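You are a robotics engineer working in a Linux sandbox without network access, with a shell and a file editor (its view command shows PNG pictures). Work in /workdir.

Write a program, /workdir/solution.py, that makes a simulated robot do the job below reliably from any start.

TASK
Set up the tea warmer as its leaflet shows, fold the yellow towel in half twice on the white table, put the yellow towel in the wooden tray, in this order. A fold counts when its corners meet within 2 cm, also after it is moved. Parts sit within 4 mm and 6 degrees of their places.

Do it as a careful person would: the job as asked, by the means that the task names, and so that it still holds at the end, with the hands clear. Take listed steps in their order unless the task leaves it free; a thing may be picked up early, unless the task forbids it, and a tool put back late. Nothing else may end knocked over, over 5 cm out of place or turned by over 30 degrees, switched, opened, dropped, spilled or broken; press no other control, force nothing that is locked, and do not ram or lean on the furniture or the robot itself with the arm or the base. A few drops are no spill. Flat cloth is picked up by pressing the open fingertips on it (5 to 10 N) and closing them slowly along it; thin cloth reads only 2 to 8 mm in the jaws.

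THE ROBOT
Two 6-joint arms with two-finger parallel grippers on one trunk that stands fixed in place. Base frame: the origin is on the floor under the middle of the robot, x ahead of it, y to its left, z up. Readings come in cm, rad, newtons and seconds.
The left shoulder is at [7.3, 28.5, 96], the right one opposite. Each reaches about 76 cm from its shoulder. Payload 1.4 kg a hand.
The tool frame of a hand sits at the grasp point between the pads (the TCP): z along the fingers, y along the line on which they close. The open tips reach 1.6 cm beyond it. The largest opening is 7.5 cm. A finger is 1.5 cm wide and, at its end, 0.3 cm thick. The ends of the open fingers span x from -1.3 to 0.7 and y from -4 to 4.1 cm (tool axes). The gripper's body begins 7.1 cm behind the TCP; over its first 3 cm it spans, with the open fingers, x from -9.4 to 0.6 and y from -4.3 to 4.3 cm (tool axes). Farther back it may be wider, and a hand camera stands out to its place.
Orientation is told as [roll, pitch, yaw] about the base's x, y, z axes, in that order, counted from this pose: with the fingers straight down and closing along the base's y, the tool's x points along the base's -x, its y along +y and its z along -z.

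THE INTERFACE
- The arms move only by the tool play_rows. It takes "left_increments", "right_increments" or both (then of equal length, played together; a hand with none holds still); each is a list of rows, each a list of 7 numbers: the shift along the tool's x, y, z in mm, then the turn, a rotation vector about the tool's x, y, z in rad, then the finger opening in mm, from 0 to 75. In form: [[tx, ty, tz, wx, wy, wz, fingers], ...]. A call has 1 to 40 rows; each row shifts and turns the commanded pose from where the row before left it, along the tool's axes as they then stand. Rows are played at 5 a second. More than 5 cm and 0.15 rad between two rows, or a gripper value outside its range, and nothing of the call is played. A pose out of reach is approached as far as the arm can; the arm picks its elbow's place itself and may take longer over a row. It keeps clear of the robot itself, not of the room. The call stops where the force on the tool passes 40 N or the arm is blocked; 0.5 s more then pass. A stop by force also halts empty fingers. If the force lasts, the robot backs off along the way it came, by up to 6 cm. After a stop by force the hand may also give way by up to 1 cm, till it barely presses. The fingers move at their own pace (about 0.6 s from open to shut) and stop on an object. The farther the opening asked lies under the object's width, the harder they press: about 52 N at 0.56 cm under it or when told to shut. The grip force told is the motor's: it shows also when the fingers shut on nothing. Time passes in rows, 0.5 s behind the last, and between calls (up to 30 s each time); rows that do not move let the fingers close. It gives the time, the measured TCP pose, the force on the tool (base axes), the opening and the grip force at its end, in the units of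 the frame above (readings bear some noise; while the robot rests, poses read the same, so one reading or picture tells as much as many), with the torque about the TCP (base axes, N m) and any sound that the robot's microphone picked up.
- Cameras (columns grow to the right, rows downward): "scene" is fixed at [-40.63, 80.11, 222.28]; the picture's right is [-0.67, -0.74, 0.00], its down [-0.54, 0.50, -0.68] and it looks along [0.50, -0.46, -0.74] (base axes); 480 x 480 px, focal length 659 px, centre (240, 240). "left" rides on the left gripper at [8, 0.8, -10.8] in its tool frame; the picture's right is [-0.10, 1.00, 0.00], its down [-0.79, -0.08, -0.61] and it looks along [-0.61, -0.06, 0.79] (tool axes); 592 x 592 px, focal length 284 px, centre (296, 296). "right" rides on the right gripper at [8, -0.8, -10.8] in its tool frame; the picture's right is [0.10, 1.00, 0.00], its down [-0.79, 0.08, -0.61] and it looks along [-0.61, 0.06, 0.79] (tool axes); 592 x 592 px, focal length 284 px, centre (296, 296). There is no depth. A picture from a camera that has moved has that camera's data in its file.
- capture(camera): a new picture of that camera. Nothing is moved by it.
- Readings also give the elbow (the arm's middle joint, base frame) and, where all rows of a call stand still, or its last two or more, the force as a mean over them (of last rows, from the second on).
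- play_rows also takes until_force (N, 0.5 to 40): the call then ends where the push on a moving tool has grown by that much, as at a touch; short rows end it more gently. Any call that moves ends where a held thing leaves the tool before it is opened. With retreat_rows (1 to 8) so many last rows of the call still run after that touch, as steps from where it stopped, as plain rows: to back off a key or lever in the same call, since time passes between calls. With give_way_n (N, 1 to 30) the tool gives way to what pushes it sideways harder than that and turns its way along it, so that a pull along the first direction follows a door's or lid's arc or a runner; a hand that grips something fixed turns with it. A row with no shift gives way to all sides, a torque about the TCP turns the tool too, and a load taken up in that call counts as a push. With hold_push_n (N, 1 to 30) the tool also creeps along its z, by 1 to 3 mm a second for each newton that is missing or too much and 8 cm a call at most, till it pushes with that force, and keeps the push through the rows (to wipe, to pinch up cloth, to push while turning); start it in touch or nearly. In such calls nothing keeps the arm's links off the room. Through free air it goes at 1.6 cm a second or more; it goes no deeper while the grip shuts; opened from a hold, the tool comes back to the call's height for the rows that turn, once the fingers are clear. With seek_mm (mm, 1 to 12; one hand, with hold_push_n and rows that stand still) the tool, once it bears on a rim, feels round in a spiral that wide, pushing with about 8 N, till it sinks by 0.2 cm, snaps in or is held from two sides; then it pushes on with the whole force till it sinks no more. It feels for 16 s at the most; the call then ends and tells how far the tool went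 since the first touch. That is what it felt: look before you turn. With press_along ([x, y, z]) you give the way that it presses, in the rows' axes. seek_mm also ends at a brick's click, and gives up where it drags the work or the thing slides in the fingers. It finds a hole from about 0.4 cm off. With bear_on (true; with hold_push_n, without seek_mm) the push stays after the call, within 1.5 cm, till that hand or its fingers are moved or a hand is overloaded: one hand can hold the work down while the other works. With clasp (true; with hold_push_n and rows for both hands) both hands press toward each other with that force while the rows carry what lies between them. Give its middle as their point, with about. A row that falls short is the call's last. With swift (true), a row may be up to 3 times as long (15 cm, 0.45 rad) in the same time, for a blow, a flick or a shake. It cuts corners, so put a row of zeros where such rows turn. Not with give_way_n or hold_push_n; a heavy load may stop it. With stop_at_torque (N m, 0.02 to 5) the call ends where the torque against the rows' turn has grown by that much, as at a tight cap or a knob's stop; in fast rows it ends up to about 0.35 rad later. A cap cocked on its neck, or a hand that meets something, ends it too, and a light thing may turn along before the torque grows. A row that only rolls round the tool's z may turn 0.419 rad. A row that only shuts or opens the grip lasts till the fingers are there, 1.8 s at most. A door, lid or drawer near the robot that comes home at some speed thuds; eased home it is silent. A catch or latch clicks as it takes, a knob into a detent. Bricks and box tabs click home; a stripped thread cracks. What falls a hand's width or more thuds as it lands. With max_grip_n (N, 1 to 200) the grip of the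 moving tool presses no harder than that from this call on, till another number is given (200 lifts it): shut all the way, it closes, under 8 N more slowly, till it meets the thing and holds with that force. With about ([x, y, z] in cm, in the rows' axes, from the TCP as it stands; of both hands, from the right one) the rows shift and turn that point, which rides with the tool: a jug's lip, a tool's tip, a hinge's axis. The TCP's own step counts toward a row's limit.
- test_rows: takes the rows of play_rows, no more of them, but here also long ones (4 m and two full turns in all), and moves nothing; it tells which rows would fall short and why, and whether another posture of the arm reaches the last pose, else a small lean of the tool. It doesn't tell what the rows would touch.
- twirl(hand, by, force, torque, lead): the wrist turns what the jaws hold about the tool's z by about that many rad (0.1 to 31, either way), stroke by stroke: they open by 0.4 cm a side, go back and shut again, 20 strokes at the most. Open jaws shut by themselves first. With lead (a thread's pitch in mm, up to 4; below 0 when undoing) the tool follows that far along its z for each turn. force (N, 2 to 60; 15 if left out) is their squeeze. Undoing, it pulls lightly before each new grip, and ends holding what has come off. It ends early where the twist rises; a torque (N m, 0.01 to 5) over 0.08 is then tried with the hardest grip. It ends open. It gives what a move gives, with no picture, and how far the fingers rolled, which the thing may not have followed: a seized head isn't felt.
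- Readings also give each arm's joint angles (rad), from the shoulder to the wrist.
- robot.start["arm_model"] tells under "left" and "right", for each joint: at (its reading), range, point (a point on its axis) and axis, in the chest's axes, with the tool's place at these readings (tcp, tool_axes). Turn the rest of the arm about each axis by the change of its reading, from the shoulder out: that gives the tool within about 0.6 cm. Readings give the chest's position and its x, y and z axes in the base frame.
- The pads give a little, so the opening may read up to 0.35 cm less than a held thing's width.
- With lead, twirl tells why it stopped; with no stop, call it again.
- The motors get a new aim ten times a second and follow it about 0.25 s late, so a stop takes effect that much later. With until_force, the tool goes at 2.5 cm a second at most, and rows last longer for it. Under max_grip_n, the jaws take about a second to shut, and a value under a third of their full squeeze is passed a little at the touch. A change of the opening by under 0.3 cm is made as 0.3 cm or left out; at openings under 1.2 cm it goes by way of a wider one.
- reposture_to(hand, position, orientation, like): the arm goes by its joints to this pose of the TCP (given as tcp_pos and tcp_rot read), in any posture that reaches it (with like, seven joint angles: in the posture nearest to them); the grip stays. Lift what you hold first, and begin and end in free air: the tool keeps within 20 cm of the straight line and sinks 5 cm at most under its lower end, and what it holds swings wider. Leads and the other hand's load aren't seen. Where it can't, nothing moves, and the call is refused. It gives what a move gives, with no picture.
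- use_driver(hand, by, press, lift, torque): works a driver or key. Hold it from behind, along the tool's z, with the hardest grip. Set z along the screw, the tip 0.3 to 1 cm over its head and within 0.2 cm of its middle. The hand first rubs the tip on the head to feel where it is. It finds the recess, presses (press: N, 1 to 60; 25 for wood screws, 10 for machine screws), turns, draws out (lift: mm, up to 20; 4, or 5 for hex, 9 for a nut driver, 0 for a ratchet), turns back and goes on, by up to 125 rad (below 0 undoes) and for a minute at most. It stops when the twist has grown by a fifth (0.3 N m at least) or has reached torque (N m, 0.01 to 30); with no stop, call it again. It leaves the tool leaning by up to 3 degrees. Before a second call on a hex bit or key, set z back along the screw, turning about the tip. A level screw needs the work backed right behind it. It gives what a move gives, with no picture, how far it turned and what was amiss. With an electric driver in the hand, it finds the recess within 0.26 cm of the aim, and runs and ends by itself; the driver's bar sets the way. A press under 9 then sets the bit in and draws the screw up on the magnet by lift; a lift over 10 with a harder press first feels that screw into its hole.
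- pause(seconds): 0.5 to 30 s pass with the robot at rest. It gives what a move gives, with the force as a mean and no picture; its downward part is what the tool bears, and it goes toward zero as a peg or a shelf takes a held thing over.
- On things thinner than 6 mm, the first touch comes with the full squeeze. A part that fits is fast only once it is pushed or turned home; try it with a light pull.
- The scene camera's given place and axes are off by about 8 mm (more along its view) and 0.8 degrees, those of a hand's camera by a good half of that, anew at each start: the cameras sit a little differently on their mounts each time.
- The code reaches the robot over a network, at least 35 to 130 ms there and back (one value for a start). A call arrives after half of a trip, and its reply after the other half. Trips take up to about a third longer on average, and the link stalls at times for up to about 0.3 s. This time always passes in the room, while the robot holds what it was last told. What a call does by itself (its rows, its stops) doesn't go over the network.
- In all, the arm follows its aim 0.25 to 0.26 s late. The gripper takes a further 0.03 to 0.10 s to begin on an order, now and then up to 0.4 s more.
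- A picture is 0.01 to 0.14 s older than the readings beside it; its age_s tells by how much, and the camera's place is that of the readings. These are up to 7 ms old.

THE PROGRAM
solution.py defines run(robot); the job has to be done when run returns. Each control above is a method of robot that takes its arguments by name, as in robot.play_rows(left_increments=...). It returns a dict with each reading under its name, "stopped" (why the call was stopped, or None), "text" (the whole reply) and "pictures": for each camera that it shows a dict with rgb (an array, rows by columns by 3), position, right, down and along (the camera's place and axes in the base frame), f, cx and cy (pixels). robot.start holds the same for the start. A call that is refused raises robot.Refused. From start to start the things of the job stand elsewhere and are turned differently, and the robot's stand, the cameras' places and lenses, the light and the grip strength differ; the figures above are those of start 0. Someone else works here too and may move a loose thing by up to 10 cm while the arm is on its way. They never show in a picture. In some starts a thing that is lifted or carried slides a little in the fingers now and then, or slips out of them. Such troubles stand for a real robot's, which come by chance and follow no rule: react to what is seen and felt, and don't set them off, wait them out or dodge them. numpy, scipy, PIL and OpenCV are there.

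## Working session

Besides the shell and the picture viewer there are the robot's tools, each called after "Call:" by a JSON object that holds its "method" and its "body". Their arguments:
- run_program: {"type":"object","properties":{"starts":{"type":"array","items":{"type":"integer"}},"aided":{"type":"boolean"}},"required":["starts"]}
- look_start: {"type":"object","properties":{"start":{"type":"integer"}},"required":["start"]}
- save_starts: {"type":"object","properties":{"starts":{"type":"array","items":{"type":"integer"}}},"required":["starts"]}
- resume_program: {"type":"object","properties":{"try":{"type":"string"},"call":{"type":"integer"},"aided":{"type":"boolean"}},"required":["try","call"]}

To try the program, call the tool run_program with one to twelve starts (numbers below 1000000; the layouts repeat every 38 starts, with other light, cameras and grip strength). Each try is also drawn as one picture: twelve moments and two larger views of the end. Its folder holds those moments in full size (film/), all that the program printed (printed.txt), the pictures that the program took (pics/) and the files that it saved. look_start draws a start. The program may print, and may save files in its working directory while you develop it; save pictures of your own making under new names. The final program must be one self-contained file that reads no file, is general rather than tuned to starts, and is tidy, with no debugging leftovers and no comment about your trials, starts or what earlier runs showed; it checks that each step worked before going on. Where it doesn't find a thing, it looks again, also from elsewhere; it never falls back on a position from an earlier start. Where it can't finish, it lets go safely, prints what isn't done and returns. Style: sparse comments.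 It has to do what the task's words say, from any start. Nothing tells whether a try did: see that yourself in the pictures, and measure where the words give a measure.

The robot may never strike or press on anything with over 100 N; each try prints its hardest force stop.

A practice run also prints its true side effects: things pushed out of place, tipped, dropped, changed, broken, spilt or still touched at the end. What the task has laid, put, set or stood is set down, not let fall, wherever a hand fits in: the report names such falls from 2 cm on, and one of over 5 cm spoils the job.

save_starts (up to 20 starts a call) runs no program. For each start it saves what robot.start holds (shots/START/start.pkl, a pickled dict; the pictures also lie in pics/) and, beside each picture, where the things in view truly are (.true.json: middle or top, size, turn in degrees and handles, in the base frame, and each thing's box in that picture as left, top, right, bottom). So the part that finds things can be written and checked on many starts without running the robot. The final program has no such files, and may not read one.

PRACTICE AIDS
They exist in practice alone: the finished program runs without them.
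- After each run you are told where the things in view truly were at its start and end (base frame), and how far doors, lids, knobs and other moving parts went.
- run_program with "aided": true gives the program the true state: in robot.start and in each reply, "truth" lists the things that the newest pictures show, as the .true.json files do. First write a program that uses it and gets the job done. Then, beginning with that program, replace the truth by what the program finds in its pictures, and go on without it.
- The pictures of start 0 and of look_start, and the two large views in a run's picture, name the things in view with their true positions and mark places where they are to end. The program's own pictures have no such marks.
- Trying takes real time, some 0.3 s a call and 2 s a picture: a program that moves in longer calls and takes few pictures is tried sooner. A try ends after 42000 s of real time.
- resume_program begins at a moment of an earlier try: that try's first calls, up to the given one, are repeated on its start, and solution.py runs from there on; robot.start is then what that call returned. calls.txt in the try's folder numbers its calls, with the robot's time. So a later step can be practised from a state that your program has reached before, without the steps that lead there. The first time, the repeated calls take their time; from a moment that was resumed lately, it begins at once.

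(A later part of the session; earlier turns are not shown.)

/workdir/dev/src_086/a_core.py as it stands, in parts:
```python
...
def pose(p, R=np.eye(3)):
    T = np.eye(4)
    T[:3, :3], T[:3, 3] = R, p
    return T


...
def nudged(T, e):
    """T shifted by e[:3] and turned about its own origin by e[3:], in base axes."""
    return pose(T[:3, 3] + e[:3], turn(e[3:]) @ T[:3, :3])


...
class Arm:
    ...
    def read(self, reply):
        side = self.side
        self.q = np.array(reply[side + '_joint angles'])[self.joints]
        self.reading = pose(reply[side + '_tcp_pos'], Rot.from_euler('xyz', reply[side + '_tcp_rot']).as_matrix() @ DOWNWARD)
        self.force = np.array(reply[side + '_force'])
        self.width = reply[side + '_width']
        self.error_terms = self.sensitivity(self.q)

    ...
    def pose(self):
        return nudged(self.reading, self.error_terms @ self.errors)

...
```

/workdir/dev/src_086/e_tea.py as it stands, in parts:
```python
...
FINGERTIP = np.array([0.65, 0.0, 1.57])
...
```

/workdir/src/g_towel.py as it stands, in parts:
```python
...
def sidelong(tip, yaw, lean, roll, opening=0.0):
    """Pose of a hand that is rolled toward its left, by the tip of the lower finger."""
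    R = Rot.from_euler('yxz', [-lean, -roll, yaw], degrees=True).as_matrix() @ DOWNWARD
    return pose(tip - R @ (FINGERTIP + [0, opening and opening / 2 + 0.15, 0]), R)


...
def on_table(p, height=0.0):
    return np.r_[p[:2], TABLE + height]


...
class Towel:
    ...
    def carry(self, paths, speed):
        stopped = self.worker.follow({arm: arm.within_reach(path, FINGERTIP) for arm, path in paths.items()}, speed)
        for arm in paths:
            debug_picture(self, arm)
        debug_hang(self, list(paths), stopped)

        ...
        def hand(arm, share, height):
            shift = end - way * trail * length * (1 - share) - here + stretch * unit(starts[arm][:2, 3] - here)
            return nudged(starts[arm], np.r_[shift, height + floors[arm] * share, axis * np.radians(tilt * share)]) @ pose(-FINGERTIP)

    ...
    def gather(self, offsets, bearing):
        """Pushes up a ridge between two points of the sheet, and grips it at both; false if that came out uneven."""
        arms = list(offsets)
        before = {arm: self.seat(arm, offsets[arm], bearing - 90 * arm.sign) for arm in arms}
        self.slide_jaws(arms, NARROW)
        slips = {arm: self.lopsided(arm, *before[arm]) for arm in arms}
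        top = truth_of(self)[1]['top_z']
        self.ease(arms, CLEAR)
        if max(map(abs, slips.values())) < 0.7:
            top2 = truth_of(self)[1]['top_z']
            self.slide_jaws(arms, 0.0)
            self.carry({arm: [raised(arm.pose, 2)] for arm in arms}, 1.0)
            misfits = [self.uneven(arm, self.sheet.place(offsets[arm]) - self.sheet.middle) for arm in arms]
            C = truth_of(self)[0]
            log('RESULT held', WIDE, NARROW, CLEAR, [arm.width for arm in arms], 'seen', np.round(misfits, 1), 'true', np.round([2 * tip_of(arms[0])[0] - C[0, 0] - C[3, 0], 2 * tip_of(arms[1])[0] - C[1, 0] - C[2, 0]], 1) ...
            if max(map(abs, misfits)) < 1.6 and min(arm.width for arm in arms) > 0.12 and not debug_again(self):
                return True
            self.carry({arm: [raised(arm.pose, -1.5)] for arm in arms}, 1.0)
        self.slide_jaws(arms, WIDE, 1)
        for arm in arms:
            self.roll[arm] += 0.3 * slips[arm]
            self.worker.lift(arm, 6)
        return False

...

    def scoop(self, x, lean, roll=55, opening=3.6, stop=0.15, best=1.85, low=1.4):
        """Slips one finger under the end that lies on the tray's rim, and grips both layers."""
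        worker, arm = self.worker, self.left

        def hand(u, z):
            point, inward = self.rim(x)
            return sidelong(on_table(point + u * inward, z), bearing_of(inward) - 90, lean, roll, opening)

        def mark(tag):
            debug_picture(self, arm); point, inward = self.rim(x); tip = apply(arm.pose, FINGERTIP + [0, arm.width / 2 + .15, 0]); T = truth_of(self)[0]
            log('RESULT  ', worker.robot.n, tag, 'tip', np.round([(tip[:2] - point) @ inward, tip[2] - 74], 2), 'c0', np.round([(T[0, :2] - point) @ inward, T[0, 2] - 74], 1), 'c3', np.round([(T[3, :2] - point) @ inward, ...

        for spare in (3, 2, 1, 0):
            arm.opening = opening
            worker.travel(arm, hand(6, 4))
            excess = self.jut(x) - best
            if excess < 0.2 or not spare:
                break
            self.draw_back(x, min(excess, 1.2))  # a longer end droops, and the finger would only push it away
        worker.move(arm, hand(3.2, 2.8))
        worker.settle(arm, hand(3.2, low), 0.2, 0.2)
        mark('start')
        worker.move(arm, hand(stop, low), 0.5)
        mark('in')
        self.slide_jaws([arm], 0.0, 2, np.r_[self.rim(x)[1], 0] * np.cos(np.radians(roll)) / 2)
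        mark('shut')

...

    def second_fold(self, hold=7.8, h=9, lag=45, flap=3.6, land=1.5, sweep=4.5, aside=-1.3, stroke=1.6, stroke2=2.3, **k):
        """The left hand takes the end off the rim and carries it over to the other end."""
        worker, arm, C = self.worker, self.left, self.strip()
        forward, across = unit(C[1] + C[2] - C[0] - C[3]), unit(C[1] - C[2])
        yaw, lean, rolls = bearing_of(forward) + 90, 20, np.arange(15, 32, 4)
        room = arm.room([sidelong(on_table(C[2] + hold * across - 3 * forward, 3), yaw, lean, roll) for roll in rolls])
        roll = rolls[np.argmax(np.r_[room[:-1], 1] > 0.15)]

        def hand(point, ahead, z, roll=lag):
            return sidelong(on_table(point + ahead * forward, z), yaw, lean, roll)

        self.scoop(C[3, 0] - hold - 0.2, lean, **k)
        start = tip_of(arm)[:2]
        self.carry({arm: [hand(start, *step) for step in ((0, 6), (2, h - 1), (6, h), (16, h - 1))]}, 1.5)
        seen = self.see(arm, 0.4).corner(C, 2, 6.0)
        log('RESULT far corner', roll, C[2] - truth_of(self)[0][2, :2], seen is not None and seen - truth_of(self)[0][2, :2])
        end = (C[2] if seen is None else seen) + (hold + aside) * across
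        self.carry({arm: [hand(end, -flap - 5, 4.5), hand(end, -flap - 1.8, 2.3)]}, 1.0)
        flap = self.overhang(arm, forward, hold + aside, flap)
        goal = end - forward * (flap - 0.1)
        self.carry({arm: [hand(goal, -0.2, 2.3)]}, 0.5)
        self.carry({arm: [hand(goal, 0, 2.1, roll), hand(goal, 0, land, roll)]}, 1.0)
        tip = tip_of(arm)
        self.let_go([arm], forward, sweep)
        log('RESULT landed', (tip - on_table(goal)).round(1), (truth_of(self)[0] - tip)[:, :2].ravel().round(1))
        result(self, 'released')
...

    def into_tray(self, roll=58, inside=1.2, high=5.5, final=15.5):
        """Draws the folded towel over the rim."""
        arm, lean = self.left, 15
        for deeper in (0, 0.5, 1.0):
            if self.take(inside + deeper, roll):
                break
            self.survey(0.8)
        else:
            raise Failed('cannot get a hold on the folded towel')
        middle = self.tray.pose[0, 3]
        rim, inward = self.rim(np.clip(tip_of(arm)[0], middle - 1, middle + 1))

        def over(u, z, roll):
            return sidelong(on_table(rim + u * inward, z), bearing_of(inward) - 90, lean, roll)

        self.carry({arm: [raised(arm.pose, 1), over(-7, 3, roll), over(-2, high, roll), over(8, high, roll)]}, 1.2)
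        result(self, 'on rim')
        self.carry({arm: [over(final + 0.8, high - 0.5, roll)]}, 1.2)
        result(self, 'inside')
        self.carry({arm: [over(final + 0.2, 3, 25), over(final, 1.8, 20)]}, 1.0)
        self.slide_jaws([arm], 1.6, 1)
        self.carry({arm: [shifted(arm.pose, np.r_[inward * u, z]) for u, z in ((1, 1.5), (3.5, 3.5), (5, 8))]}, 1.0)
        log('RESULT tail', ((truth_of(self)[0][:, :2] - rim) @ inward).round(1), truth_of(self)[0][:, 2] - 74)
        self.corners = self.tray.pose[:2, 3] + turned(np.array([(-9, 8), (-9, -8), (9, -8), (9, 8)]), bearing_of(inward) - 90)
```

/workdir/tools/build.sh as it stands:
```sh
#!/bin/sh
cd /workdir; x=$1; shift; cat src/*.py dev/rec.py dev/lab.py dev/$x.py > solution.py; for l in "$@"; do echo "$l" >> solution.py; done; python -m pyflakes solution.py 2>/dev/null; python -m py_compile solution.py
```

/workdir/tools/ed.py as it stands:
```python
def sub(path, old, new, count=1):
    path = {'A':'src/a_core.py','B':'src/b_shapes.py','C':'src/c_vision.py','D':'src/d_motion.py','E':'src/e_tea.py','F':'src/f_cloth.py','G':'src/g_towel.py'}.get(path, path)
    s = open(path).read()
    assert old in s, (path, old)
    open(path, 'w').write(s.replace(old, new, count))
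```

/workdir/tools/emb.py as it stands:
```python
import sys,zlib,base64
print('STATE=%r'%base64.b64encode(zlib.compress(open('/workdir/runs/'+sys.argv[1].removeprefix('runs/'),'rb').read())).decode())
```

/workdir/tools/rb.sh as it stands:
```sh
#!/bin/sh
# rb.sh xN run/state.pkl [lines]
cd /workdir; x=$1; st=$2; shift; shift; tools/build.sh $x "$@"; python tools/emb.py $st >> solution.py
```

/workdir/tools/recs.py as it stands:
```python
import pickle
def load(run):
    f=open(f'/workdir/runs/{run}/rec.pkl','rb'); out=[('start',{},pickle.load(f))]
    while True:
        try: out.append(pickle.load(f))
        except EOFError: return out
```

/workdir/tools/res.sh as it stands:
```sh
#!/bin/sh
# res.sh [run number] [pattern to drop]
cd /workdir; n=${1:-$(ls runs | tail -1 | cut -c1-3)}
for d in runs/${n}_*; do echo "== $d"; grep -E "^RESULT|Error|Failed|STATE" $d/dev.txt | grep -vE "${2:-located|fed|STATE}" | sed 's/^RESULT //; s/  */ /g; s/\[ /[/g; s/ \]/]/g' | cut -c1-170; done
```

```bash
cd /workdir && tools/res.sh 086 'fed|miss|located' | sed -n 1,200p | grep -A42 start23 | cut -c1-150; python tools/pm.py 5 300 full 086_start23:p149,p160,p163,p177,p187,p197,p200,p222 086_start8:-1 086_start21:-1
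```

```text
== runs/086_start23
STATE state.pkl call 26
slid 0 # 37 0-3 [-30. 1.1 0.1] 1-2 [-29.9 0.6] flap [0.05 35.95] max 47.4 top 0.4
held 4.2 1.8 0.6 [0.19, 0.19] seen [0.4 -0.2] true [1.1 -0.4] span [24.9 25.3] y [0.5 0.3] top [1.4 1.5]
fold1 # 106 0-3 [0. 1.2 -2.3] 1-2 [-0.2 0.7] top 4.1
STATE state1.pkl call 106
jut 110 [1.95 2.1 2.15 2.2 2.25] true [7.01 7.01] [1.81 0.61] [1.8 4.1] cam 13.4 10.4
drawn 0.3 [0.03 0.04 -0.08]
jut 122 [1.92 2.1 2.15 2.2 2.25] true [7.01 7.11] [1.77 0.57] [1.8 4.1] cam 13.3 10.8
drawn 0.3 [-0.06 -0.08 0.01]
jut 136 [1.92 2.1 2.1 2.17 2.25] true [7.01 7.11] [1.85 0.65] [1.8 4.1] cam 13.4 10.7
drawn 0.25 [-0.08 -0.34 0.04]
jut 149 [1.95 2.1 2.12 2.2 2.25] true [7.01 7.01] [1.8 0.6] [1.8 4.1] cam 13.3 10.7
 153 start tip [3.2 1.45] c0 [1.8 1.8] c3 [0.6 4.1] 3.61 23.5
 155 in tip [0.19 1.49] c0 [1.9 2.5] c3 [-0. 4.5] 3.61 23.5
 157 shut tip [0. 2.81] c0 [1.5 3.9] c3 [0.3 4.4] 0.23 23.6
far corner 15 [0.26 -1.77] [-0.39 0.12]
overhang 3.6 4.52 [1.6 -0.8] 0 0.81 back 7.6
landed [0. -0.3 1.6] [6.3 -4.2 6.6 -3.7 6.8 -4.3 6.4 -4.1]
released # 170 0-3 [-0.1 -0.1 0.2] 1-2 [-0.2 0.6] flap [-0.35 -0.15] max 0.9 top 3.4
stroked # 172 0-3 [-0.1 -0.1 0.2] 1-2 [-0.2 0.6] flap [-0.35 -0.15] max 0.9 top 3.4
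fold2 # 175 0-3 [-0.2 -0.1 0.3] 1-2 [-0.2 0.6] flap [-0.3 -0.15] max 0.9 top 3.6
STATE state2.pkl call 175
turning right [38.12 -9.94] [30.9 -1.1 30.7 -19. 44.9 -18.7 45.9 -1.]
slid -60 # 187 0-3 [-0.3 0. 0.3] 1-2 [0.4 0.6] flap [-0.35 0.2] max 1.0 top 3.5
slid -42 # 197 0-3 [-0.4 0.1 0.3] 1-2 [0.6 0.2] flap [-0.4 0.45] max 1.2 top 3.0
turned # 198 0-3 [-0.4 0.1 0.3] 1-2 [0.6 0.2] flap [-0.4 0.45] max 1.2 top 3.0
STATE state3.pkl call 198
touched 0.3 [0.04 -0.07 -0.49] [-1.6 1.1 1.]
under [0.8 -1.99 -0.53] [-1.8 5.3 4.6]
taken 0.27
taken # 211 0-3 [-0.4 0.1 0.3] 1-2 [0.6 0.2] flap [-0.4 0.35] max 1.2 top 3.8
on rim # 213 0-3 [-0.4 -0.1 0.4] 1-2 [0.7 -0.1] flap [-0.45 0.4] max 1.5 top 7.3
inside # 215 0-3 [-0.3 0. 0.3] 1-2 [0.7 -0.2] flap [-0.4 0.5] max 1.3 top 6.4
tail [3.4 2.9 3. 3.5] [1.3 0.6 0.8 1.]
end # 222 0-3 [-0.3 -0.1 0.3] 1-2 [0.7 -0.1] flap [-0.4 0.5] max 1.2 top 3.6
== runs/086_start3
STATE state.pkl call 26
slid 0 # 37 0-3 [-30. 0.1 0.1] 1-2 [-30. -0.4] flap [-1.2 36.05] max 47.6 top 0.3
held 4.2 1.8 0.6 [0.17, 0.2] seen [0.3 -0.6] true [1.4 -0.2] span [24.3 25.4] y [-0.3 -0.7] top [1.4 1.6]
fold1 # 94 0-3 [0.2 1.3 0.4] 1-2 [-0.9 0.2] top 3.9
STATE state1.pkl call 94
jut 98 [1.6 1.6 1.55 1.55 1.5] true [7.11 6.91] [0.19 -1.11] [3.9 3.5] cam 12.6 9.9
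```

View /workdir/view/m.png

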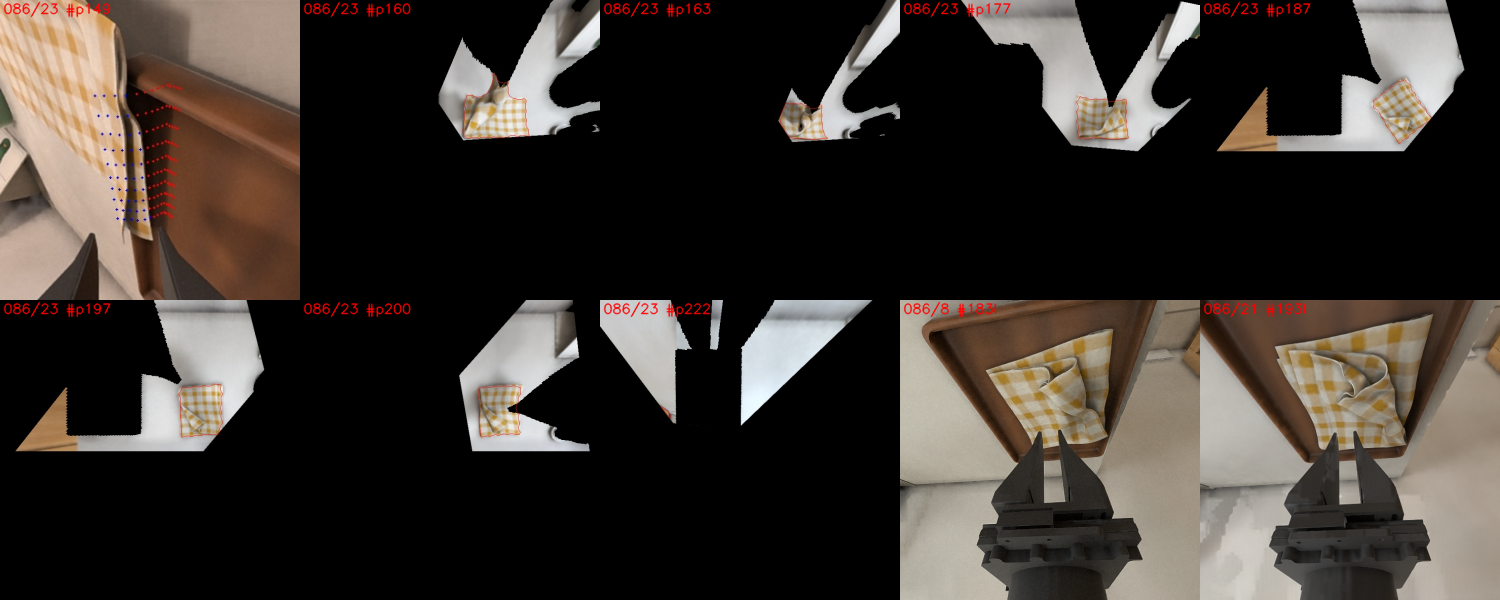

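```bash
cd /workdir && python tools/pm.py 6 300 0,0,592,420 086_start23:153-177l 086_start8:102-123l 086_start12:108-129l; python - <<'E'
import cv2
print(cv2.imread('/workdir/view/m.png').shape)
E
```

```text
(1484, 1800, 3)
```

View /workdir/view/m.png

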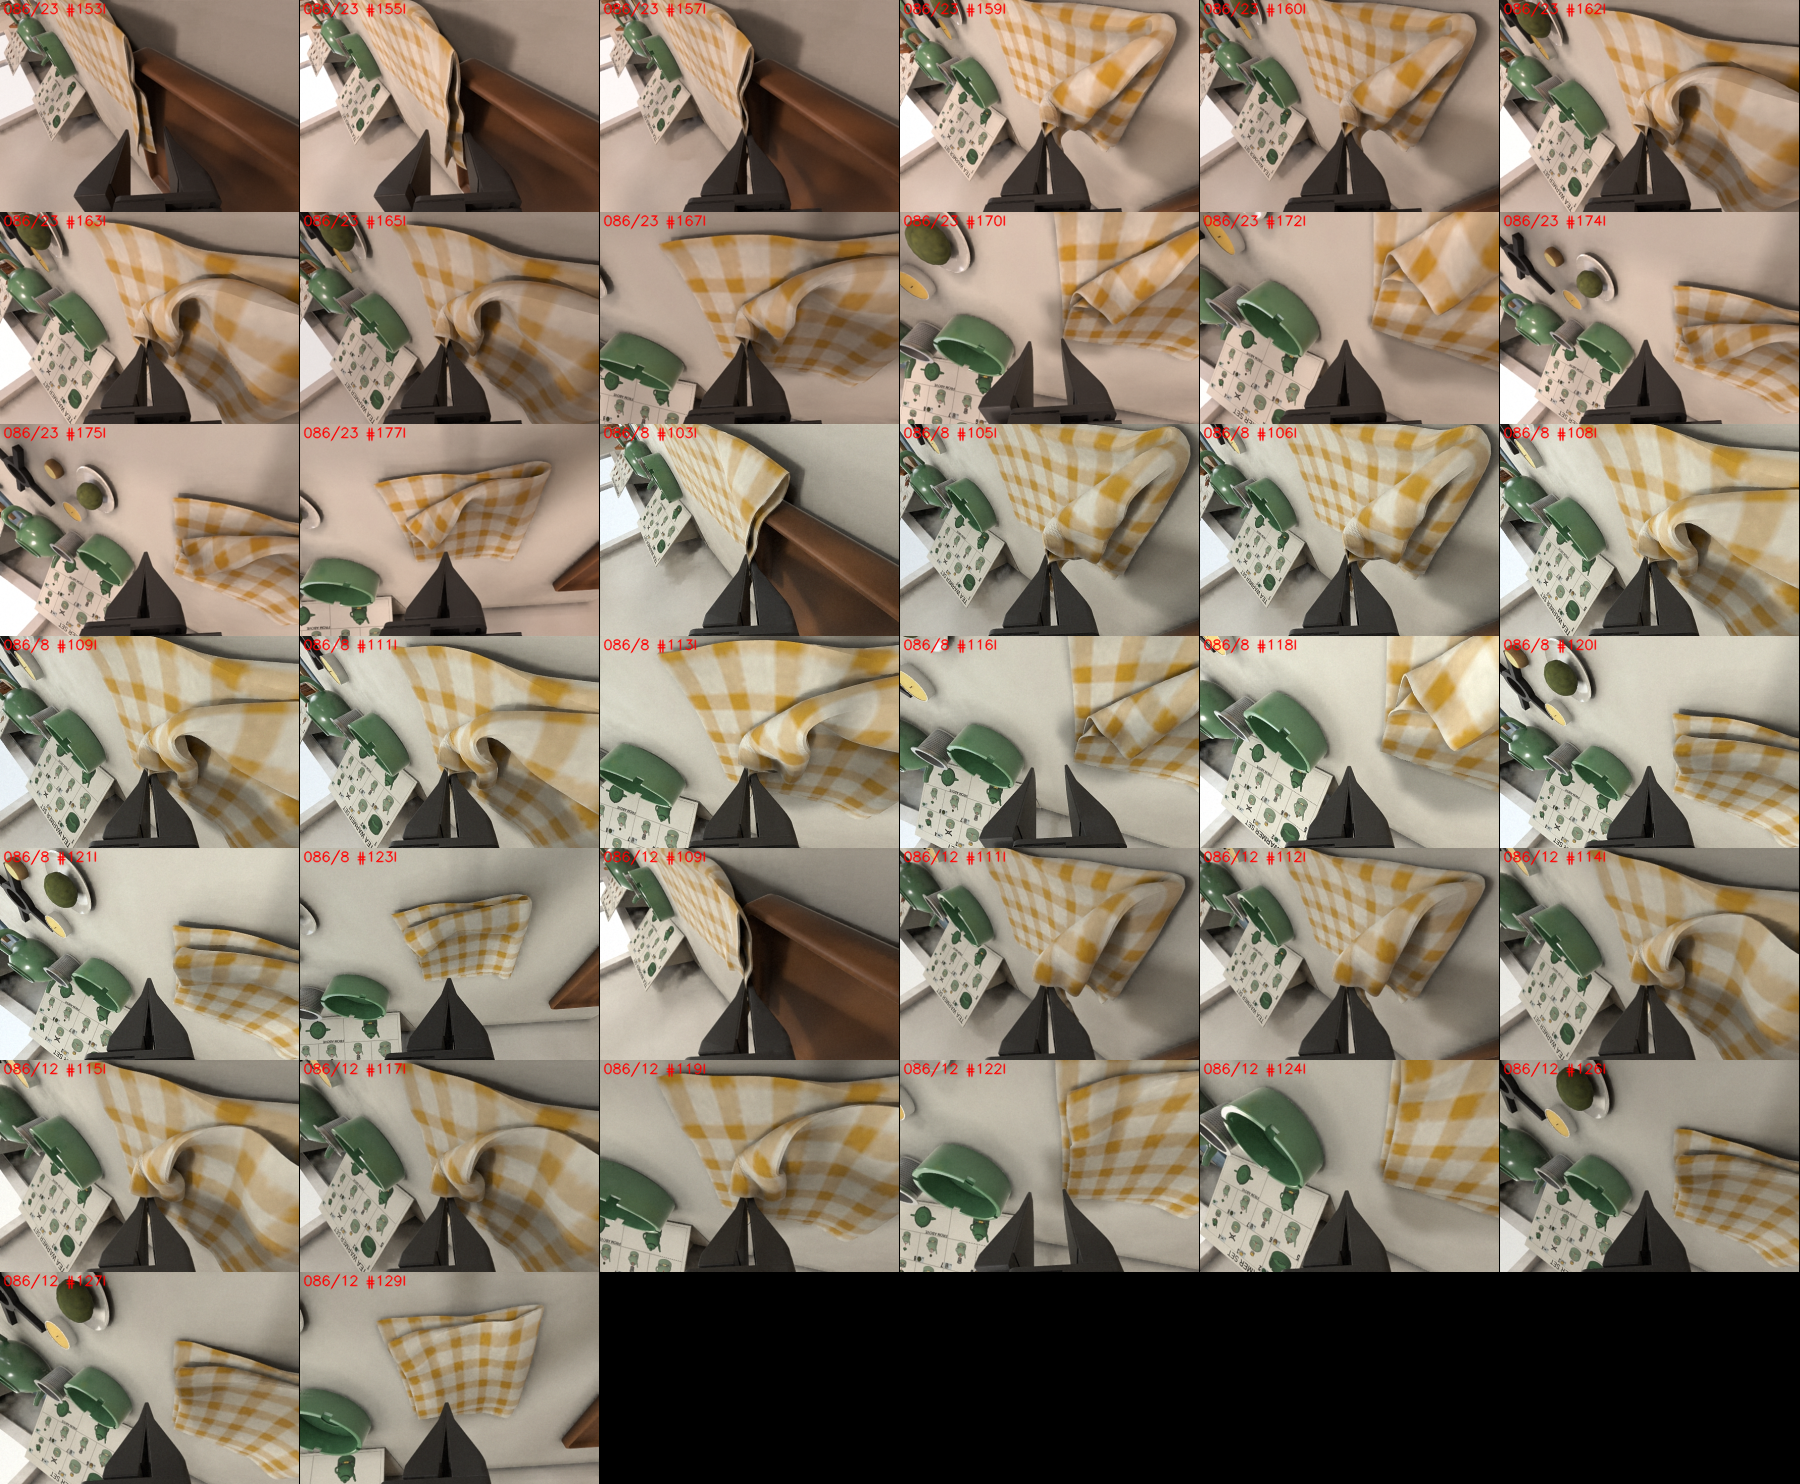

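```bash
cd /workdir && python tools/pm.py 4 450 150,0,592,330 086_start8:105,109,113,116,118,120,123,-1 086_start12:111,115,119,122,124,126,129,-1; grep -E "RESULT" runs/086_start8/dev.txt | sed -n '/fold1/,$p' | cut -c1-150 | head -14;  grep -E "RESULT" runs/086_start12/dev.txt | sed -n '/fold1/,$p' | cut -c1-150 | head -14
```

```text
RESULT fold1 # 92 0-3 [-0.1  1.2 -1.7] 1-2 [-0.2  0.4] top 3.7
RESULT jut 96 [1.8  1.95 2.05 2.05 2.15] true [6.88 6.98] [1.46 0.26] [2.  3.7] cam 12.9 10.2
RESULT   99 start tip [3.14 1.34] c0 [1.5 2. ] c3 [0.3 3.7] 3.58 28.1
RESULT   101 in tip [0.32 1.18] c0 [1.5 2. ] c3 [0.3 3.7] 3.58 28.1
RESULT   103 shut tip [0.07 2.99] c0 [1.7 3.5] c3 [0.1 4.4] 0.26 28.2
RESULT far corner 19 [ 0.82 -2.13] [-0.    0.36]
RESULT overhang 3.6 4.55 [ 1.5 -0.8] 4 0.75 back 7.0
RESULT landed [ 0.4 -0.3  1.8] [ 5.7 -4.5  5.9 -4.   6.2 -4.5  6.  -3.9]
RESULT released # 116 0-3 [-0.3 -0.6  0.3] 1-2 [-0.3  0.5] flap [-0.2   0.05] max 1.0 top 3.5
RESULT stroked # 118 0-3 [-0.3 -0.6  0.3] 1-2 [-0.3  0.5] flap [-0.2   0.05] max 1.0 top 3.5
RESULT fold2 # 121 0-3 [-0.3 -0.7  0.3] 1-2 [-0.3  0.5] flap [-0.1  0.1] max 0.9 top 3.4
RESULT turning right [49.21 -5.04] [ 42.    3.6  42.  -14.4  56.5 -13.6  56.3   4.2]
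RESULT located [51.5 -4.5] -31.2 0.94
RESULT slid -60 # 135 0-3 [-1.2 -0.3  0.4] 1-2 [0.  0.5] flap [-0.5  0.2] max 1.5 top 3.6
RESULT fold1 # 88 0-3 [-0.4  2.  -1.6] 1-2 [-0.1  0.8] top 3.9
RESULT jut 92 [1.95 2.05 2.12 2.15 2.15] true [7.2 7.6] [ 1.72 -0.28] [2.2 3.8] cam 12.8 9.7
RESULT drawn 0.25 [ 0.04 -0.55 -0.01]
RESULT jut 102 [1.9  2.   2.08 2.1  2.15] true [7.1 7.6] [ 1.83 -0.17] [2.3 3.8] cam 12.9 9.9
RESULT   105 start tip [3.18 1.53] c0 [1.8 2.3] c3 [-0.2  3.8] 3.59 32.6
RESULT   107 in tip [0.03 1.15] c0 [1.8 2.5] c3 [-0.2  3.8] 3.59 32.6
RESULT   109 shut tip [-0.04  2.79] c0 [1.6 3.5] c3 [-0.5  3.9] 0.23 32.5
RESULT far corner 15 [ 0.58 -1.5 ] [-0.11  0.19]
RESULT overhang 3.6 4.46 [-1.3  -0.75] 6 0.65 back 7.0
RESULT landed [ 0.1 -0.2  1.6] [ 7.2 -3.8  6.3 -3.8  6.4 -4.5  7.4 -3.6]
RESULT released # 122 0-3 [-0.2 -0.2  0.4] 1-2 [-0.1  0.7] flap [0.95 0.45] max 1.4 top 2.5
RESULT stroked # 124 0-3 [-0.2 -0.2  0.4] 1-2 [-0.1  0.7] flap [0.95 0.45] max 1.4 top 2.5
RESULT fold2 # 127 0-3 [-0.2 -0.2  0.4] 1-2 [-0.1  0.7] flap [0.95 0.45] max 1.4 top 2.5
RESULT turning left [38.48 -0.78] [31.   8.  30.3 -9.6 45.9 -9.7 46.8  8.2]
```

View /workdir/view/m.png

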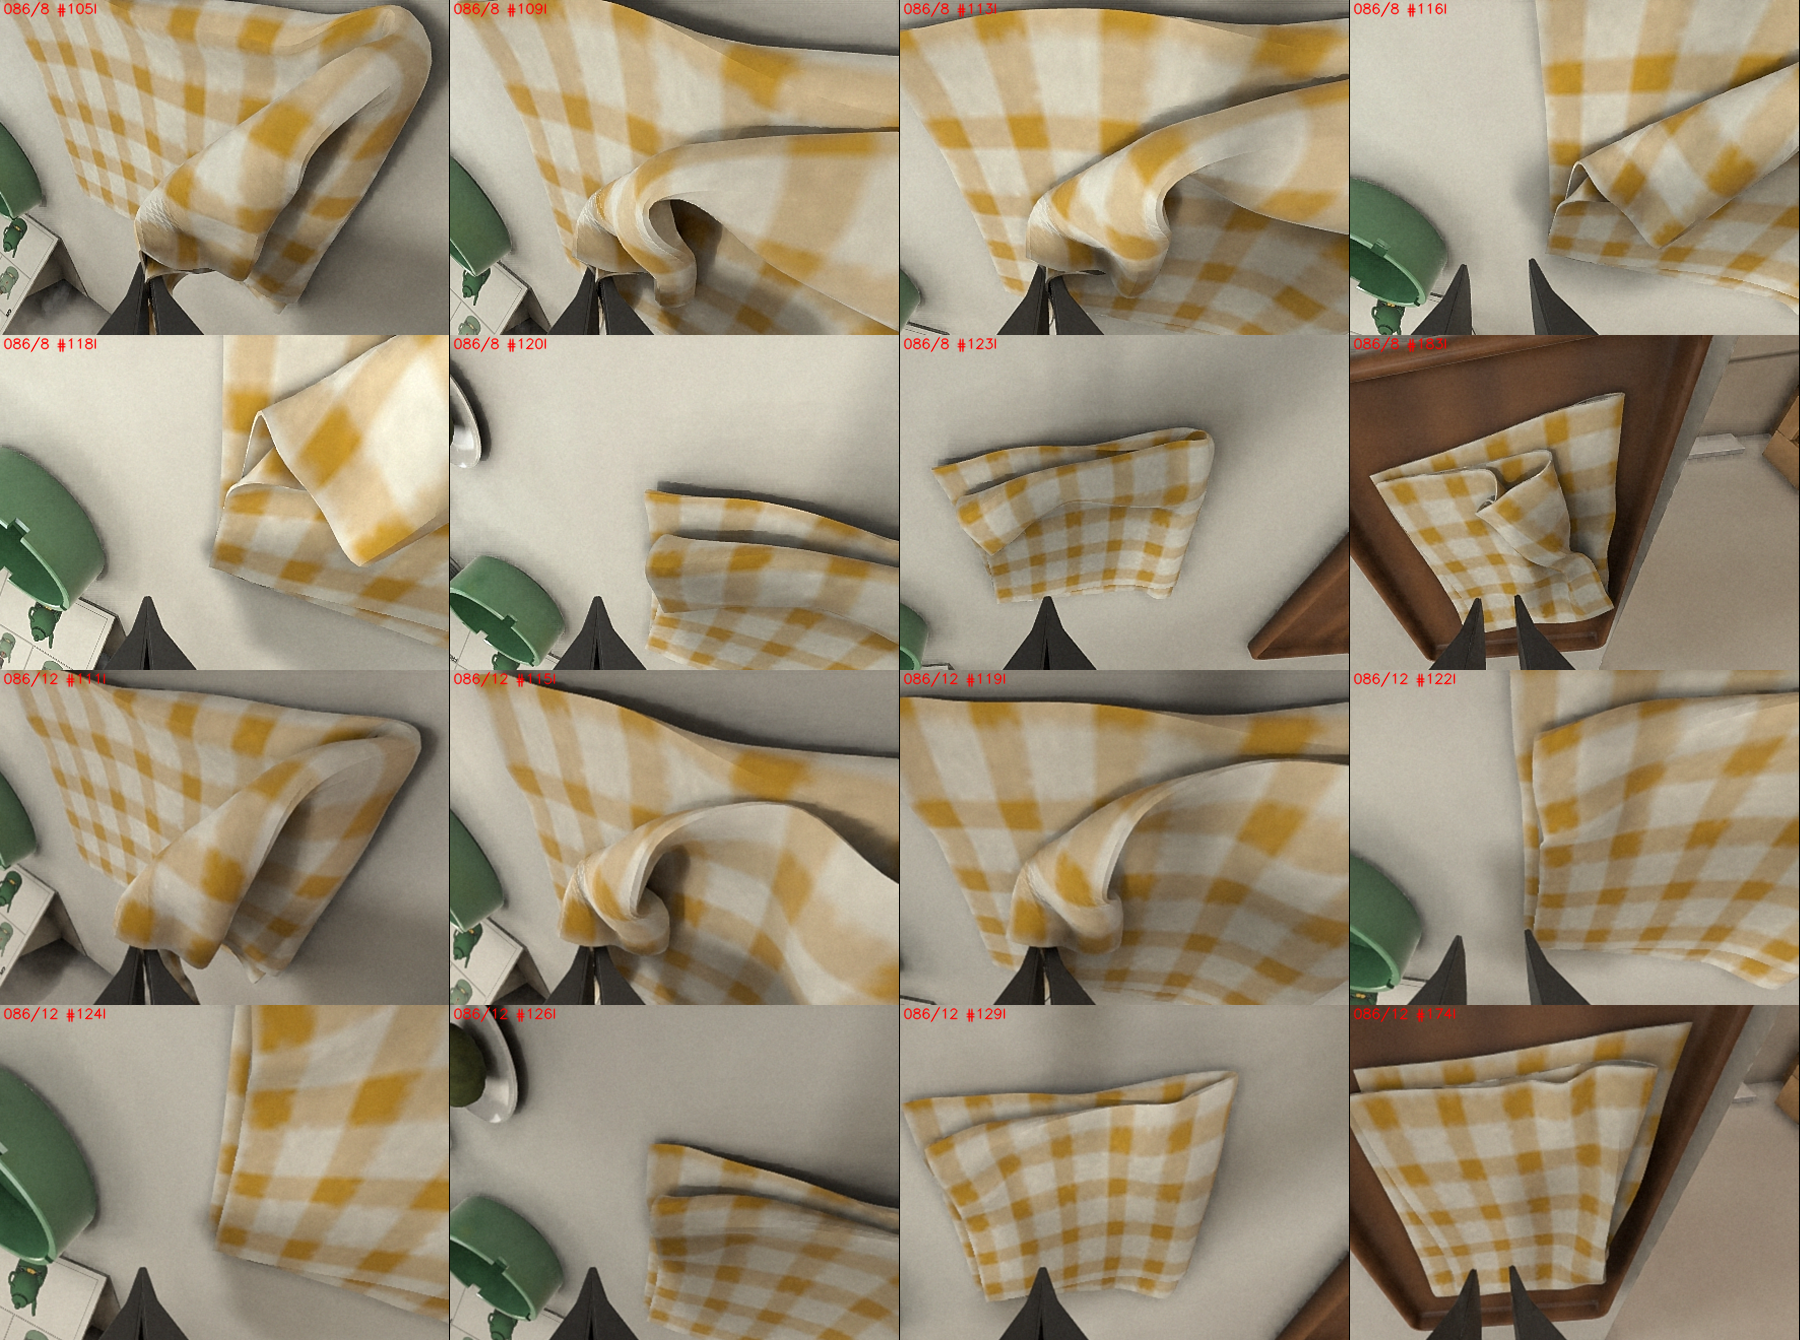

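```bash
cd /workdir && python - <<'E'
import sys,pickle
sys.path.insert(0,'tools')
for run in ('086_start8','086_start12'):
    f=open(f'runs/{run}/rec.pkl','rb'); s=pickle.load(f); out=[]
    print([t for t in s['truth'] if 'towel' in t['name']][0])
    try:
        while True: out.append(pickle.load(f))
    except EOFError: pass
    last=None
    for i,(n,k,r) in enumerate(out):
        for t in r.get('truth') or []:
            if 'towel' in t['name']:
                if i+1 in (92,88,123,129): print(i+1,t)
                last=t
    print(last)
E
cat runs/086_start8/printed.txt | tail -5
```

```text
{'name': 'yellow towel', 'centre': [56.5, -2.1, 74.1], 'corners': [[70.5, 16.4, 74.1], [40.4, 16.2, 74.2], [41.6, -20.0, 74.3], [71.7, -19.9, 74.1]], 'top_z': 74.3, 'own_corners': [[40.4, 16.2, 74.2], [41.6, -20.0, 74.3], [71.7, -19.9, 74.1], [70.5, 16.4, 74.1]], 'lies_open': 1.0}
88 {'name': 'yellow towel', 'centre': [49.5, 2.7, 74.7], 'corners': [[56.3, 20.4, 76.0], [42.5, 20.0, 74.9], [44.5, -15.0, 74.1], [56.9, -14.8, 74.2]], 'top_z': 77.7, 'own_corners': [[56.3, 20.4, 76.0], [56.7, -14.4, 74.1], [56.9, -14.8, 74.2], [56.3, 19.2, 77.7]], 'lies_open': 0.49}
88 {'name': 'towel tray', 'top': [57.9, 28.1, 74.5], 'size': [25.8, 19.8], 'yaw': 2.0}
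92 {'name': 'yellow towel', 'centre': [49.4, 2.7, 74.6], 'corners': [[56.2, 20.4, 76.0], [42.6, 20.1, 75.0], [42.3, -15.3, 75.3], [56.9, -14.8, 74.2]], 'top_z': 77.7, 'own_corners': [[56.2, 20.4, 76.0], [56.7, -14.4, 74.1], [56.9, -14.8, 74.2], [56.3, 19.2, 77.7]], 'lies_open': 0.52}
92 {'name': 'towel tray', 'top': [57.9, 28.1, 74.5], 'size': [25.8, 19.8], 'yaw': 2.0}
123 {'name': 'yellow towel', 'centre': [49.4, -5.1, 74.6], 'corners': [[57.1, 4.1, 75.1], [42.5, 3.1, 75.1], [42.2, -14.4, 75.3], [56.8, -13.8, 74.3]], 'top_z': 77.4, 'own_corners': [[56.4, -13.8, 74.9], [56.5, -13.3, 74.1], [56.8, -13.8, 74.3], [56.7, -13.1, 74.6]], 'lies_open': 0.27}
123 {'name': 'towel tray', 'top': [57.9, 28.2, 74.5], 'size': [25.8, 19.8], 'yaw': 2.0}
129 {'name': 'yellow towel', 'centre': [49.4, -5.1, 74.6], 'corners': [[57.1, 4.1, 75.1], [42.5, 3.1, 75.1], [42.2, -14.4, 75.3], [56.8, -13.8, 74.2]], 'top_z': 77.4, 'own_corners': [[56.4, -13.8, 74.9], [56.5, -13.3, 74.1], [56.8, -13.8, 74.2], [56.7, -13.1, 74.6]], 'lies_open': 0.27}
129 {'name': 'towel tray', 'top': [57.9, 28.2, 74.5], 'size': [25.8, 19.8], 'yaw': 2.0}
{'name': 'towel tray', 'top': [57.9, 28.2, 74.5], 'size': [25.8, 19.8], 'yaw': 2.0}
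{'name': 'yellow towel', 'centre': [41.5, 2.9, 74.1], 'corners': [[55.5, 21.4, 74.1], [25.4, 21.2, 74.2], [26.6, -15.0, 74.3], [56.7, -14.9, 74.1]], 'top_z': 74.3, 'own_corners': [[25.4, 21.2, 74.2], [26.6, -15.0, 74.3], [56.7, -14.9, 74.1], [55.5, 21.4, 74.1]], 'lies_open': 1.0}
88 {'name': 'yellow towel', 'centre': [38.0, 7.5, 74.6], 'corners': [[45.2, 24.9, 76.2], [30.9, 24.6, 77.9], [30.6, -10.5, 74.9], [45.2, -10.2, 74.2]], 'top_z': 77.9, 'own_corners': [[45.2, 24.9, 76.2], [45.1, -9.4, 74.1], [45.2, -10.2, 74.2], [45.6, 22.9, 77.8]], 'lies_open': 0.51}
88 {'name': 'towel tray', 'top': [44.8, 32.6, 74.5], 'size': [25.8, 19.8], 'yaw': 0.0}
92 {'name': 'yellow towel', 'centre': [38.0, 7.5, 74.6], 'corners': [[45.2, 24.9, 76.2], [30.9, 24.6, 77.9], [30.6, -10.5, 74.9], [45.2, -10.2, 74.2]], 'top_z': 77.9, 'own_corners': [[45.2, 24.9, 76.2], [45.1, -9.4, 74.1], [45.2, -10.2, 74.2], [45.6, 22.9, 77.8]], 'lies_open': 0.51}
92 {'name': 'towel tray', 'top': [44.8, 32.6, 74.5], 'size': [25.8, 19.8], 'yaw': 0.0}
123 {'name': 'yellow towel', 'centre': [38.3, -0.7, 74.5], 'corners': [[46.3, 8.1, 74.7], [30.8, 7.6, 75.1], [30.4, -9.8, 74.6], [46.1, -8.9, 74.6]], 'top_z': 76.5, 'own_corners': [[45.9, -9.1, 75.0], [45.0, -9.1, 74.1], [45.1, -9.8, 74.3], [46.1, -8.9, 74.6]], 'lies_open': 0.29}
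129 {'name': 'yellow towel', 'centre': [38.3, -0.7, 74.5], 'corners': [[46.3, 8.1, 74.7], [30.8, 7.6, 75.1], [30.4, -9.8, 74.6], [46.1, -8.9, 74.6]], 'top_z': 76.5, 'own_corners': [[45.9, -9.1, 75.0], [45.0, -9.1, 74.1], [45.1, -9.8, 74.3], [46.1, -8.9, 74.6]], 'lies_open': 0.29}
{'name': 'towel tray', 'top': [44.8, 32.5, 74.5], 'size': [25.8, 19.8], 'yaw': 0.0}
```

```bash
cd /workdir && for d in runs/07[5-9]_* runs/08[0-6]_*; do a=$(grep -E "^RESULT (released|fold2|variant)" $d/dev.txt | sed 's/^RESULT //; s/  */ /g; s/0-3.*flap/flap/' | tr '\n' '|' | cut -c1-200); o=$(grep -E "^RESULT overhang" $d/dev.txt | awk '{print $4}'); w=$(grep -E " shut tip" $d/dev.txt | awk '{print $(NF-1)}'); f=$(grep -E "^RESULT fold1" $d/dev.txt | sed 's/.*0-3//; s/  */ /g'); [ -n "$a" ] && echo "${d#runs/} $f oh $o w $w $a"; done | cut -c1-230; cat dev/x15.py; cat dev/v6.txt
```

```text
080_start3  oh 3.25 w 0.19 released # 124 flap [-0.45 0.3 ] max 0.9 top 3.7|fold2 # 129 flap [-0.35 0.15] max 0.8 top 2.9|
081_start34  oh 2.56 w 0.09 released # 145 flap [-1.3 8.9] max 17.5 top 3.9|fold2 # 150 flap [-1.3 8.9] max 17.5 top 3.9|
082_start15  [-0.3 0.7 -1.7] 1-2 [0. 0.4] top 3.7 oh 3.22 w 0.19 released # 112 flap [-0.65 0.6 ] max 1.3 top 4.0|fold2 # 117 flap [-0.65 0.6 ] max 1.3 top 2.8|
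082_start16  [ 2.8 -0.7 -0.1] 1-2 [-0.2 -1. ] top 4.0 oh 2.53 w 0.0 released # 121 flap [-2.7 32.4] max 33.5 top 5.3|fold2 # 126 flap [-2.7 32.4] max 33.5 top 5.3|
082_start21  [-0.3 0.7 -2. ] 1-2 [0. 0.6] top 6.4 oh 4.14 w 0.0 released # 112 flap [-13.9 17.5] max 23.7 top 3.1|fold2 # 117 flap [-13.9 17.5] max 23.7 top 3.1|
082_start34  [ 0. 1.4 -2.3] 1-2 [-0.6 0.5] top 4.0 oh 3.07 w 0.0 released # 143 flap [-0.5 32.55] max 33.5 top 4.7|fold2 # 148 flap [-0.5 32.55] max 33.5 top 4.7|
085_start16  [-0.1 0.7 -2. ] 1-2 [-0.6 0.6] top 3.3 oh 4.61 w 0.31 released # 130 flap [ 0. -0.1] max 1.0 top 3.7|fold2 # 135 flap [ 0.65 -0.2 ] max 1.6 top 2.7|
085_start19  [-0.2 0.4 -2.1] 1-2 [-0.2 0.8] top 3.4 oh 3.22 w 0.27 released # 126 flap [0.25 0.4 ] max 1.1 top 3.0|fold2 # 131 flap [0.25 0.4 ] max 1.1 top 2.8|
085_start21  [ 0. 0.2 -1.3] 1-2 [-0.1 0.5] top 5.5 oh 4.45 w 0.0 released # 125 flap [-10.7 17.95] max 22.1 top 2.9|fold2 # 130 flap [-10.7 17.95] max 22.1 top 2.9|
085_start34  [-0.1 0.5 -1.5] 1-2 [-0.1 0.6] top 3.3 oh 3.2 w 0.18 released # 133 flap [-0.3 0.15] max 0.8 top 3.7|fold2 # 138 flap [-0.25 0.15] max 0.8 top 3.2|
086_start12  [-0.4 2. -1.6] 1-2 [-0.1 0.8] top 3.9 oh 4.46 w 0.23 released # 122 flap [0.95 0.45] max 1.4 top 2.5|fold2 # 127 flap [0.95 0.45] max 1.4 top 2.5|
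086_start14  [-0.1 0.8 -2.1] 1-2 [-0.1 0.5] top 3.7 oh 4.3 w 0.26 released # 131 flap [-0.4 -0.35] max 1.4 top 3.6|fold2 # 136 flap [-0.4 -0.35] max 1.4 top 3.5|
086_start21  [-1.7 0.7 -0.7] 1-2 [-0.1 1.3] top 5.9 oh 5.06 w 0.26 released # 142 flap [-2. -0.2] max 3.5 top 3.8|fold2 # 147 flap [-2. -0.2] max 3.5 top 3.7|
086_start23  [ 0. 1.2 -2.3] 1-2 [-0.2 0.7] top 4.1 oh 4.52 w 0.23 released # 170 flap [-0.35 -0.15] max 0.9 top 3.4|fold2 # 175 flap [-0.3 -0.15] max 0.9 top 3.6|
086_start3  [0.2 1.3 0.4] 1-2 [-0.9 0.2] top 3.9 oh 2.8 w 0.22 released # 119 flap [0.3 0.6] max 1.1 top 3.4|fold2 # 124 flap [0.4 0.55] max 1.2 top 2.9|
086_start8  [-0.1 1.2 -1.7] 1-2 [-0.2 0.4] top 3.7 oh 4.55 w 0.26 released # 116 flap [-0.2 0.05] max 1.0 top 3.5|fold2 # 121 flap [-0.1 0.1] max 0.9 top 3.4|
def run(robot):
    robot = Rec(robot)
    try:
        w = load_state(robot, STATE); pretend(w); t = Towel(w); t.corners = w.corners
        unkeep(t, w)
        L, R = w.arms; arm = L
        def keep(name): w.corners = t.corners; w.keep = t.brink, pack_sheet(t.sheet); save_state(w, name)
        def look(tag):
            t.survey(.8, 1); result(t, tag); log('RESULT   ', truth_of(t)[0].ravel().round(1))
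        g = dict(globals(), **locals()); exec(V, g)
    except Exception:
        log(traceback.format_exc()); print(traceback.format_exc()[-100:])
V='''
arms = [L, R]
def mark(tag):
    debug_picture(t, L); C = truth_of(t)[0]
    log('RESULT', w.robot.n, tag, L.width, R.width, 'L', tip_of(L), (C[[0, 3], 0] - tip_of(L)[0]), 'R', tip_of(R), (C[[1, 2], 0] - tip_of(R)[0]), C[[3,2],2]-C[[0,1],2], truth_of(t)[1]['top_z'])
w.play({a: [[0, 0, 0, 0, 0, 0, 24]] for a in arms}); L.opening = R.opening = 2.4
mark('narrow')
t.ease(arms, 0.7); mark('eased')
for o in (1.8, 1.2, 0.6, 0):
    t.slide_jaws(arms, o); mark('shut')
t.carry({a: [raised(a.pose, 3)] for a in arms}, 1.8); mark('up')
t.carry({a: [raised(a.pose, 15)] for a in arms}, 1.8); mark('up')
'''
```

```bash
cd /workdir && python - <<'E'
exec(open('tools/ed.py').read())
sub('G',"stroke=1.6, stroke2=2.3, **k):","stroke=1.6, stroke2=2.3, pitch=0, early=0, **k):")
sub('G',"""        def hand(point, ahead, z, roll=lag):
            return sidelong(on_table(point + ahead * forward, z), yaw, lean, roll)
""","""        def hand(point, ahead, z, roll=lag, pitch=0):
            T = sidelong(on_table(point + ahead * forward, z), yaw, lean, roll) @ pose(FINGERTIP)
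            return nudged(T, np.r_[0, 0, 0, forward * np.radians(pitch), 0]) @ pose(-FINGERTIP)
""")
sub('G',"self.carry({arm: [hand(start, *step) for step in ((0, 6), (2, h - 1), (6, h), (16, h - 1))]}, 1.5)","self.carry({arm: [hand(start, *step) for step in ((0, 6, 45), (2, h - 1, 45), (6, h, 45, pitch / 2), (16, h - 1, lag, pitch))]}, 1.5)")
sub('G',"self.carry({arm: [hand(end, -flap - 5, 4.5), hand(end, -flap - 1.8, 2.3)]}, 1.0)","self.carry({arm: [hand(end, -flap - 5, 4.5, lag, pitch), hand(end, -flap - 1.8, 2.3)]}, 1.0)")
sub('G',"max(map(abs, misfits)) < 1.6","max(map(abs, misfits)) < 0.85")
sub('G',"best=1.85","best=1.8")
sub('G',"if excess < 0.2 or not spare","if excess < 0.4 or not spare")
sub('G',"final=15.5","final=14.7")
E
tools/rb.sh x13 runs/086_start8/state1.pkl "V=(None,dict(lag=28),None)"
```

```text
(no output)
```

Call:
{"method": "resume_program", "body": {"try": "086_start8", "call": 92, "aided": true}}

```text
start 8: the program ran to its end; ended at 196 s after 29 calls; force stops 0; side effects: none; picture: runs/087_start8/film.png
truly, at the start (base frame, cm): green tea warmer middle [59.0, -29.5, 76.5], turned -45.0 degrees; tealight middle [46.9, -35.2, 74.8], turned -94.0 degrees; cross grate middle [44.0, -43.0, 74.6], turned -45.0 degrees; green teapot middle [59.1, -52.1, 78.4], turned -179.0 degrees; ginger piece middle [39.8, -36.9, 74.8], turned -99.0 degrees; steel infuser middle [58.0, -40.5, 77.0], turned -90.0 degrees; blooming tea ball middle [40.7, -27.6, 76.0], turned -101.0 degrees; green teapot lid middle [41.6, -58.0, 75.9], turned -88.0 degrees; yellow towel middle [56.5, -2.1, 74.1], its own corners [[40.4, 16.2, 74.2], [41.6, -20.0, 74.3], [71.7, -19.9, 74.1], [70.5, 16.4, 74.1]], 100% lying open; white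 table top [61.5, -13.0, 74.0], turned -90.0 degrees; towel tray top [57.9, 28.1, 74.5], turned 2.0 degrees; little dish middle [40.7, -27.6, 74.6], turned -101.0 degrees; wooden tray middle [57.9, 28.1, 75.2], turned 2.0 degrees
truly, at the end (base frame, cm): green tea warmer middle [59.0, -29.5, 76.5], turned -45.0 degrees; tealight middle [46.9, -35.2, 74.8], turned -94.0 degrees; cross grate middle [44.0, -43.0, 74.6], turned -45.0 degrees; green teapot middle [59.1, -52.1, 78.4], turned -179.0 degrees; ginger piece middle [39.8, -36.9, 74.8], turned -99.0 degrees; steel infuser middle [58.0, -40.5, 77.0], turned -90.0 degrees; blooming tea ball middle [40.7, -27.6, 76.0], turned -101.0 degrees; green teapot lid middle [41.6, -58.0, 75.9], turned -88.0 degrees; yellow towel middle [49.6, -4.9, 74.6], its own corners [[56.4, -13.6, 74.9], [56.5, -13.3, 74.1], [56.8, -13.7, 74.2], [56.5, -13.3, 74.5]], 27% lying open; white table top [61.5, -13.0, 74.0], turned -90.0 degrees; little dish middle [40.7, -27.6, 74.6], turned -101.0 degrees; teapot leaflet middle [78.9, -43.0, 85.4], turned -90.0 degrees; wooden tray middle [57.9, 28.2, 75.2], turned 2.0 degrees
```

```bash
cd /workdir && tools/rb.sh x13 runs/086_start8/state1.pkl "V=(None,dict(pitch=20),None)"
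```

```text
(no output)
```

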